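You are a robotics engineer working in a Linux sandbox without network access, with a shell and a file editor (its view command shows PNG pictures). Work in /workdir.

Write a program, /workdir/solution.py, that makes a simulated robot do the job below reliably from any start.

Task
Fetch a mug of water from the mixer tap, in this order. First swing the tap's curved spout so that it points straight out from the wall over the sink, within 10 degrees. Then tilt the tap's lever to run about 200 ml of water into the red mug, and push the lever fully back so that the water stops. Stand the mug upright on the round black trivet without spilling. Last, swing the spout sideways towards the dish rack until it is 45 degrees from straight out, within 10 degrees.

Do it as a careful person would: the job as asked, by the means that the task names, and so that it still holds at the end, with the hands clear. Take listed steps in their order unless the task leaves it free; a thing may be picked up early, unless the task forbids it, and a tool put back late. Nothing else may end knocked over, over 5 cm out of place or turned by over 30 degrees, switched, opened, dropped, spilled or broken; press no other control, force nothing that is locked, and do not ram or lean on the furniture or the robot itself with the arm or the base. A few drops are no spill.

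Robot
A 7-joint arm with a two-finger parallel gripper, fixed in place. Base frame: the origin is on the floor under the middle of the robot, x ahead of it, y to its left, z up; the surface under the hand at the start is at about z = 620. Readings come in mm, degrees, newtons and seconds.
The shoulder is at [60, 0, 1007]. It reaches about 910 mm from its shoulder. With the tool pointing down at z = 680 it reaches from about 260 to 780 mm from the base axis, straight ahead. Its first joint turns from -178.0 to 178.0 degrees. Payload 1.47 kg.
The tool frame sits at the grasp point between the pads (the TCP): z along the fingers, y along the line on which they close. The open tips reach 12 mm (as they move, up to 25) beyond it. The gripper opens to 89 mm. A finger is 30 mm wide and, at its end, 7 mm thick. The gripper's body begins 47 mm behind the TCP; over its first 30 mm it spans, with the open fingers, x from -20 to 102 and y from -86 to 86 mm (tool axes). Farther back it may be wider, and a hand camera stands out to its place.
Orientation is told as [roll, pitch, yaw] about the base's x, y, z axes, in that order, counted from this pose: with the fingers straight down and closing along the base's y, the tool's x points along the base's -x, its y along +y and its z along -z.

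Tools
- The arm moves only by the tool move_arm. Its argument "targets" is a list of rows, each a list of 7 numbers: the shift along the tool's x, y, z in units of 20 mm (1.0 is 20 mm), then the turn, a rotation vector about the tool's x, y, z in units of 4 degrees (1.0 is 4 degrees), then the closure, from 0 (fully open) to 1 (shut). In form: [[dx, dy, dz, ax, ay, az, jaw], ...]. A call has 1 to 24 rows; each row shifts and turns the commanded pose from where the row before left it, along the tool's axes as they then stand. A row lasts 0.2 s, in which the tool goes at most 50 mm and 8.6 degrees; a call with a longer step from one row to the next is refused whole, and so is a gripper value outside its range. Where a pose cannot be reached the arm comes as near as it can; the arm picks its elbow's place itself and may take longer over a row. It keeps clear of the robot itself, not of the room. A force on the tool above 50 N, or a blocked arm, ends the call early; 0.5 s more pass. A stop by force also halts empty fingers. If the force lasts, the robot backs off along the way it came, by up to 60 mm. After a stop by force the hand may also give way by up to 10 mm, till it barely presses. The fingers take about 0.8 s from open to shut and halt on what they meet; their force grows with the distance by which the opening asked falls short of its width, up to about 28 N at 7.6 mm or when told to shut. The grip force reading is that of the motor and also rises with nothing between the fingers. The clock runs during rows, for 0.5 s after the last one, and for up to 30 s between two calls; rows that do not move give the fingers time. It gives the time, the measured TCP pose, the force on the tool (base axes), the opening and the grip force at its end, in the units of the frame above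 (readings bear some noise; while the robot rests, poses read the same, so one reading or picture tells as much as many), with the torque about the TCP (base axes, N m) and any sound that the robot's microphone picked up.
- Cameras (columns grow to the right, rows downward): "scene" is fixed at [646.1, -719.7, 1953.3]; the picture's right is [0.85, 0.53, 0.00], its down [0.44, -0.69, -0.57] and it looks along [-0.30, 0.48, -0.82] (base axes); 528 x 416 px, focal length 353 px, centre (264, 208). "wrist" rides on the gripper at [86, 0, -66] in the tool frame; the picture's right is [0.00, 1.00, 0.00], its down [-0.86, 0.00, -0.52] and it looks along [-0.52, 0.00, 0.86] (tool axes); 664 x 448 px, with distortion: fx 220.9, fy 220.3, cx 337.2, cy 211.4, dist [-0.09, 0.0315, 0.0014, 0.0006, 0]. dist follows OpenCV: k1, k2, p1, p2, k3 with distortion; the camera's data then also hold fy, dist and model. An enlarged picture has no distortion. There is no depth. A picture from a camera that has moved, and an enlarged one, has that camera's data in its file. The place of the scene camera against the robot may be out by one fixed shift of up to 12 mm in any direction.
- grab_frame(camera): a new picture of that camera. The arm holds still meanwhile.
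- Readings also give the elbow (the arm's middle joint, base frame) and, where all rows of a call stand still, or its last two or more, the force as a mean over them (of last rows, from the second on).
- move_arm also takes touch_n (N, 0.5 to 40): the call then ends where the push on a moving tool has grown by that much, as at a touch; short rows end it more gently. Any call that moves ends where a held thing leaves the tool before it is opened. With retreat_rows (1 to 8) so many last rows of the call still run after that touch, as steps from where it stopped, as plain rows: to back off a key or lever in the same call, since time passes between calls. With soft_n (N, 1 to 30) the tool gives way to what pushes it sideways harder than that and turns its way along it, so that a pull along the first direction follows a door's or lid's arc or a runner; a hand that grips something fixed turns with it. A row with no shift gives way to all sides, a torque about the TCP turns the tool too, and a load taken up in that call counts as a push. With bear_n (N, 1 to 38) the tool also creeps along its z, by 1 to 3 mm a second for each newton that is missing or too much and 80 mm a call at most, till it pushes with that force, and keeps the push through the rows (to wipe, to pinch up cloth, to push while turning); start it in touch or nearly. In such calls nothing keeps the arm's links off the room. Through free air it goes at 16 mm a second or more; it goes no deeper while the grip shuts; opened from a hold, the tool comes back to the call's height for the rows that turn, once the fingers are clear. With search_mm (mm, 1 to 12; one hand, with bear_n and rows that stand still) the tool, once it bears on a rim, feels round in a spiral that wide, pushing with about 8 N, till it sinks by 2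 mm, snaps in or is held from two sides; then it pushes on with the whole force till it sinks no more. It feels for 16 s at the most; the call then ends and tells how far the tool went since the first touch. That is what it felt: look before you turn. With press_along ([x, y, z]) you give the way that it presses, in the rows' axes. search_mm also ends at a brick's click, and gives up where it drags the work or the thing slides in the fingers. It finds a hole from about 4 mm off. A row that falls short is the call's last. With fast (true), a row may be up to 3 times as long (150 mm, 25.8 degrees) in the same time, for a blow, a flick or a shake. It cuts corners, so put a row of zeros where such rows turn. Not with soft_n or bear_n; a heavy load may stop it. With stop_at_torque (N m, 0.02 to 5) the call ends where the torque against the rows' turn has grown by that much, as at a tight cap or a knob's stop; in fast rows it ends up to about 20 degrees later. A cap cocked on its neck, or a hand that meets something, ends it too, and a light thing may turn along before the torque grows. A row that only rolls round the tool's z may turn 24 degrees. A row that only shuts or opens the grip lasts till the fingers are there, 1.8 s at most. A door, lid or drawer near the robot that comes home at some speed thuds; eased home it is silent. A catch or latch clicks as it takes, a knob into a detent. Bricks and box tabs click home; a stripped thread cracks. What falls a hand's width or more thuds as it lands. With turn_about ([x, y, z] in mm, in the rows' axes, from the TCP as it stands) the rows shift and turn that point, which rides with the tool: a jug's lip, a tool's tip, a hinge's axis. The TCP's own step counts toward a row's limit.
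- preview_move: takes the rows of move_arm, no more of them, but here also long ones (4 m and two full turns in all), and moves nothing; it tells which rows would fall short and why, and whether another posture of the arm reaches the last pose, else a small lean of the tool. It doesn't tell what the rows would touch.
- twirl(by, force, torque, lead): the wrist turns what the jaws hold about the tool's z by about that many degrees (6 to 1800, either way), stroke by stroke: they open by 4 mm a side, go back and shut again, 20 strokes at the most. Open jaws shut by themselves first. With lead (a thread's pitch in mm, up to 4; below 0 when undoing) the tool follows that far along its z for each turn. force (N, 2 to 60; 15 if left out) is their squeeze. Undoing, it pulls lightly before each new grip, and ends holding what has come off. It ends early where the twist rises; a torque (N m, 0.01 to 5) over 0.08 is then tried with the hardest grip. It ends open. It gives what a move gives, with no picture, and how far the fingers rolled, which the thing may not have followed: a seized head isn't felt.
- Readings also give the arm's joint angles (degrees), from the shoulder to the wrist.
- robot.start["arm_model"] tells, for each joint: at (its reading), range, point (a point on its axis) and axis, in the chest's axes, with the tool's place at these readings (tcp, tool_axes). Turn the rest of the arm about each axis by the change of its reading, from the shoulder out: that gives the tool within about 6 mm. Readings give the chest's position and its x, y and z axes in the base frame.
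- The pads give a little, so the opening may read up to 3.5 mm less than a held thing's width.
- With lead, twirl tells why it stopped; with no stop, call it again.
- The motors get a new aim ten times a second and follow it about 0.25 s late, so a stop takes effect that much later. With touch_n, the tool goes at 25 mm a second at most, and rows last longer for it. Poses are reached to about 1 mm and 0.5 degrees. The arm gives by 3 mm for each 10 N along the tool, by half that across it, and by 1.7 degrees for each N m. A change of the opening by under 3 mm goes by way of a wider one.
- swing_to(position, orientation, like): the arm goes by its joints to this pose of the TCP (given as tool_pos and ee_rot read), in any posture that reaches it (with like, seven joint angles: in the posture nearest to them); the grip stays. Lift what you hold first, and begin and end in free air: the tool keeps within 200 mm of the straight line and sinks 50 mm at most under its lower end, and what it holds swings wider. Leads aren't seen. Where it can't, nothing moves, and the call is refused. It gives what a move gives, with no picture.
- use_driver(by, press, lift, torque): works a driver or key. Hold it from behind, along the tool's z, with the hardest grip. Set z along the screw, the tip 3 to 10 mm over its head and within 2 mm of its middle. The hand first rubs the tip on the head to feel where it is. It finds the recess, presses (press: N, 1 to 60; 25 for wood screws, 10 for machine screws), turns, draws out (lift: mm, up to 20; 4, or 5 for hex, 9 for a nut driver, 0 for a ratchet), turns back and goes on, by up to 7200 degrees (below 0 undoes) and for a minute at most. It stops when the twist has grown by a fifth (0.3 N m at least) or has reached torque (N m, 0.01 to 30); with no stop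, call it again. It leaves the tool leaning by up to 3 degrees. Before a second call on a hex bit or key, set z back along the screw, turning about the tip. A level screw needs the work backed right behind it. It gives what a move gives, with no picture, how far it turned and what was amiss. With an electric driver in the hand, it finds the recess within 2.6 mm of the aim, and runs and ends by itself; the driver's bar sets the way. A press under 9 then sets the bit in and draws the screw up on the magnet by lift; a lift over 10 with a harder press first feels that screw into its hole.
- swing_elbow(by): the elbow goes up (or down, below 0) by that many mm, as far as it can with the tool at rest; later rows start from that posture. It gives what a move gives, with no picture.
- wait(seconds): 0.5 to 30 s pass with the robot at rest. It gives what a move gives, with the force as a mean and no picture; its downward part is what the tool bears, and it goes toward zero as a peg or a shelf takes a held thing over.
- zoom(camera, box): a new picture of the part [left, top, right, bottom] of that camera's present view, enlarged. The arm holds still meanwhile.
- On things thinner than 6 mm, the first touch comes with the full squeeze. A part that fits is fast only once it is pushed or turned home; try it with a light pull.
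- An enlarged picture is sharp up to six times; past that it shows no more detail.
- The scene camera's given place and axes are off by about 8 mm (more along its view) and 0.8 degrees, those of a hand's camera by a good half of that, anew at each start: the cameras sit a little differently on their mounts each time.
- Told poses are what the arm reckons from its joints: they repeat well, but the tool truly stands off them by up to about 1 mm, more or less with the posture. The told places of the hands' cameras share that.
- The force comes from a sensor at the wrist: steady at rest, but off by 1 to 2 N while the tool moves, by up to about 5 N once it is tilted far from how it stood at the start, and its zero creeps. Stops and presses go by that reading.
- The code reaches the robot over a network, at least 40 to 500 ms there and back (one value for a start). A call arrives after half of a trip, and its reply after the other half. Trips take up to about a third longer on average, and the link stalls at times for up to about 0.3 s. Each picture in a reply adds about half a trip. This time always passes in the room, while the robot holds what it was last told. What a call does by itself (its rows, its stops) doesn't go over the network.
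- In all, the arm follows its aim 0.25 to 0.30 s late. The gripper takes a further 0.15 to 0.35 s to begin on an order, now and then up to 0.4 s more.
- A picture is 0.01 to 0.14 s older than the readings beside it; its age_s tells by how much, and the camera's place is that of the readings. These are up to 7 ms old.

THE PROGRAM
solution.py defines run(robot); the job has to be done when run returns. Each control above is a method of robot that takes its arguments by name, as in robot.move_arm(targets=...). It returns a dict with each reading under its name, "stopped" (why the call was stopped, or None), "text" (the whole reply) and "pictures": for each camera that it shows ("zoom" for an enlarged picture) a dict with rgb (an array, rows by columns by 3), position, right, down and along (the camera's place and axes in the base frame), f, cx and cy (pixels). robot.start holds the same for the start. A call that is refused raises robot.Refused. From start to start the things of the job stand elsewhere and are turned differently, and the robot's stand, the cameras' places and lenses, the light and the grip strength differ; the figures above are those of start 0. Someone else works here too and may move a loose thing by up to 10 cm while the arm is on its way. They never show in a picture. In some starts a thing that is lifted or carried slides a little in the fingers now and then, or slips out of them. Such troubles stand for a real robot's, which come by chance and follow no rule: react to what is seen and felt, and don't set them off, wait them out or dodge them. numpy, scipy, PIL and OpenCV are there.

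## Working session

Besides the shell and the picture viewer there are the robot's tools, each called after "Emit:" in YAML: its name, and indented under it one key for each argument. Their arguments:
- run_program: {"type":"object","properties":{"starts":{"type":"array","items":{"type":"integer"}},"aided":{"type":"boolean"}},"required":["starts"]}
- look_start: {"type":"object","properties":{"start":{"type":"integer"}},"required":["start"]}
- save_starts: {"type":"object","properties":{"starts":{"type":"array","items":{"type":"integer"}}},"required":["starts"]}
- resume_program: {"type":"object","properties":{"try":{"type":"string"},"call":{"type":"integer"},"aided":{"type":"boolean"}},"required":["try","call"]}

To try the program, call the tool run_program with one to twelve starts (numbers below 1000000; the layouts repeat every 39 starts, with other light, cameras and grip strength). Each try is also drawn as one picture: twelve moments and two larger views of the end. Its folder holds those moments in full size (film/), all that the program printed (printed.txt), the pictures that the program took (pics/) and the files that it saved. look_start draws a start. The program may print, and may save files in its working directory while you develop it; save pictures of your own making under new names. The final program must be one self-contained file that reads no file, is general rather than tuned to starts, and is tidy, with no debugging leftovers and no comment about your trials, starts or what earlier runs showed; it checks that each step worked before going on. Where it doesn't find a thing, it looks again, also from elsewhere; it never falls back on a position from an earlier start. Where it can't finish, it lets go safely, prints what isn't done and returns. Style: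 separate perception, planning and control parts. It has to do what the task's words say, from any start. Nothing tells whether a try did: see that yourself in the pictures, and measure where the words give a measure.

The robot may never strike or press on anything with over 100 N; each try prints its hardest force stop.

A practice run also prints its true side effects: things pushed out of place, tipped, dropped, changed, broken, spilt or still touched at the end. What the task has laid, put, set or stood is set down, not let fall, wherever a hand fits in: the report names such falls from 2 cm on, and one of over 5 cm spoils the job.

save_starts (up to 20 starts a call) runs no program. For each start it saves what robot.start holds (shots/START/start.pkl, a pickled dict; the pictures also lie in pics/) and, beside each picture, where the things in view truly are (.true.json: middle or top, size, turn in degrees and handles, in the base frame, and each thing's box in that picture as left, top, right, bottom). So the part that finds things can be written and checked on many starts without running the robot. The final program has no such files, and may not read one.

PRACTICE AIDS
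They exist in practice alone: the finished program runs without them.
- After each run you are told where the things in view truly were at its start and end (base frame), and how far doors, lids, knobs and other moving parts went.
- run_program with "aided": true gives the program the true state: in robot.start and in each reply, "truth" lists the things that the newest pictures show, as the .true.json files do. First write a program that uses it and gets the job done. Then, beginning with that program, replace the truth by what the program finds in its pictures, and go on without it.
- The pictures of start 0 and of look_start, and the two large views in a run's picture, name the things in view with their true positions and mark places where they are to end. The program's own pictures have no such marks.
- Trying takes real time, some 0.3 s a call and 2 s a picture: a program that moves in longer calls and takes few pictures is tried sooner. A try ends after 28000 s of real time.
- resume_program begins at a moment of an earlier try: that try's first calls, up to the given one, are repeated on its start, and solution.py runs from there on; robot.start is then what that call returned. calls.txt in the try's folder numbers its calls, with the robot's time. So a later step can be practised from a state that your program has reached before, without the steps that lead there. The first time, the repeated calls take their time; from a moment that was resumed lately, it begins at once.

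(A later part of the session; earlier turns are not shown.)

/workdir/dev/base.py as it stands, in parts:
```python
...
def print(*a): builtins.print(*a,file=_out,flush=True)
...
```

View /workdir/view/a.png

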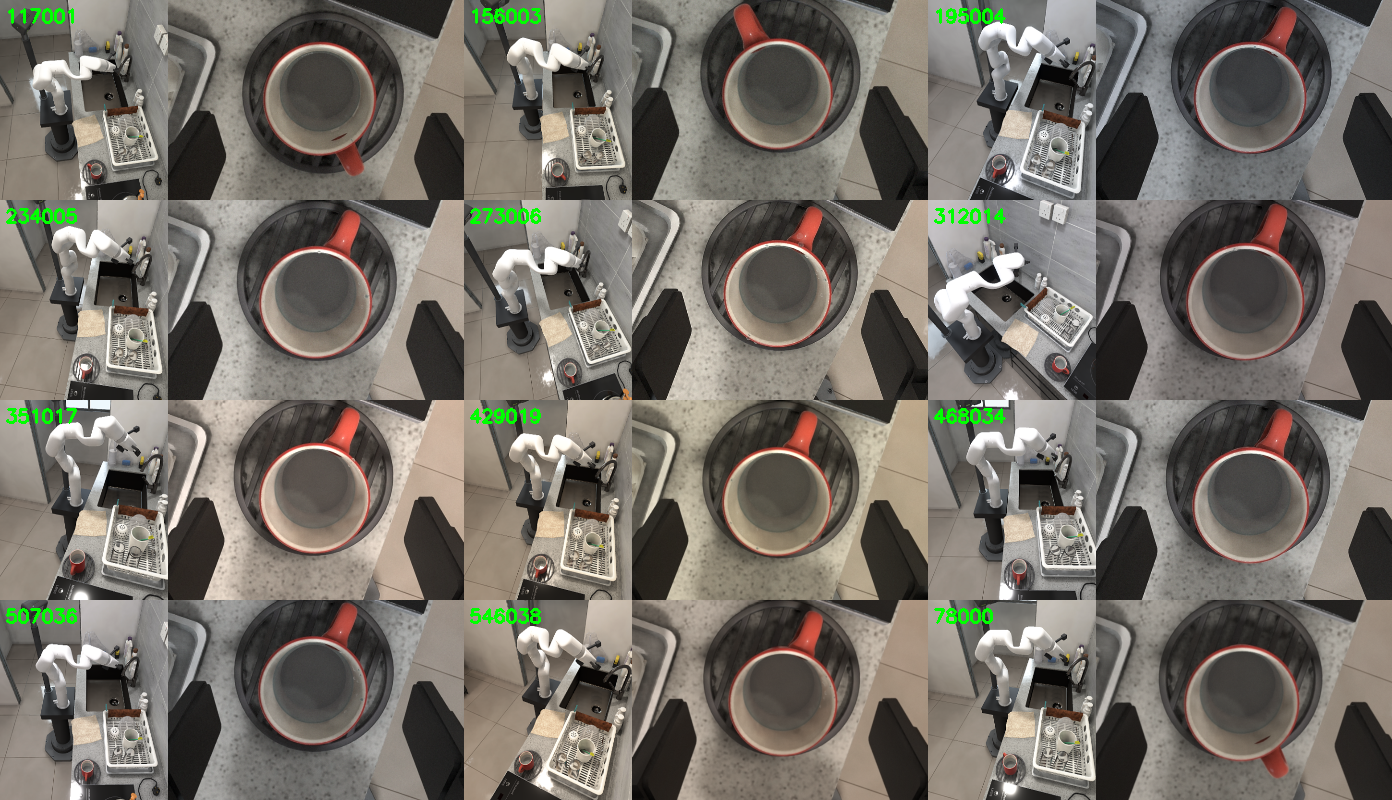

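```bash
cd /workdir && md5sum solution.py && python3 -c "import ast;ast.parse(open('solution.py').read());print('ok')" && wc -l solution.py
```

```text
00f591951216924e71df20d3e0ad89f3  solution.py
ok
1299 solution.py
```

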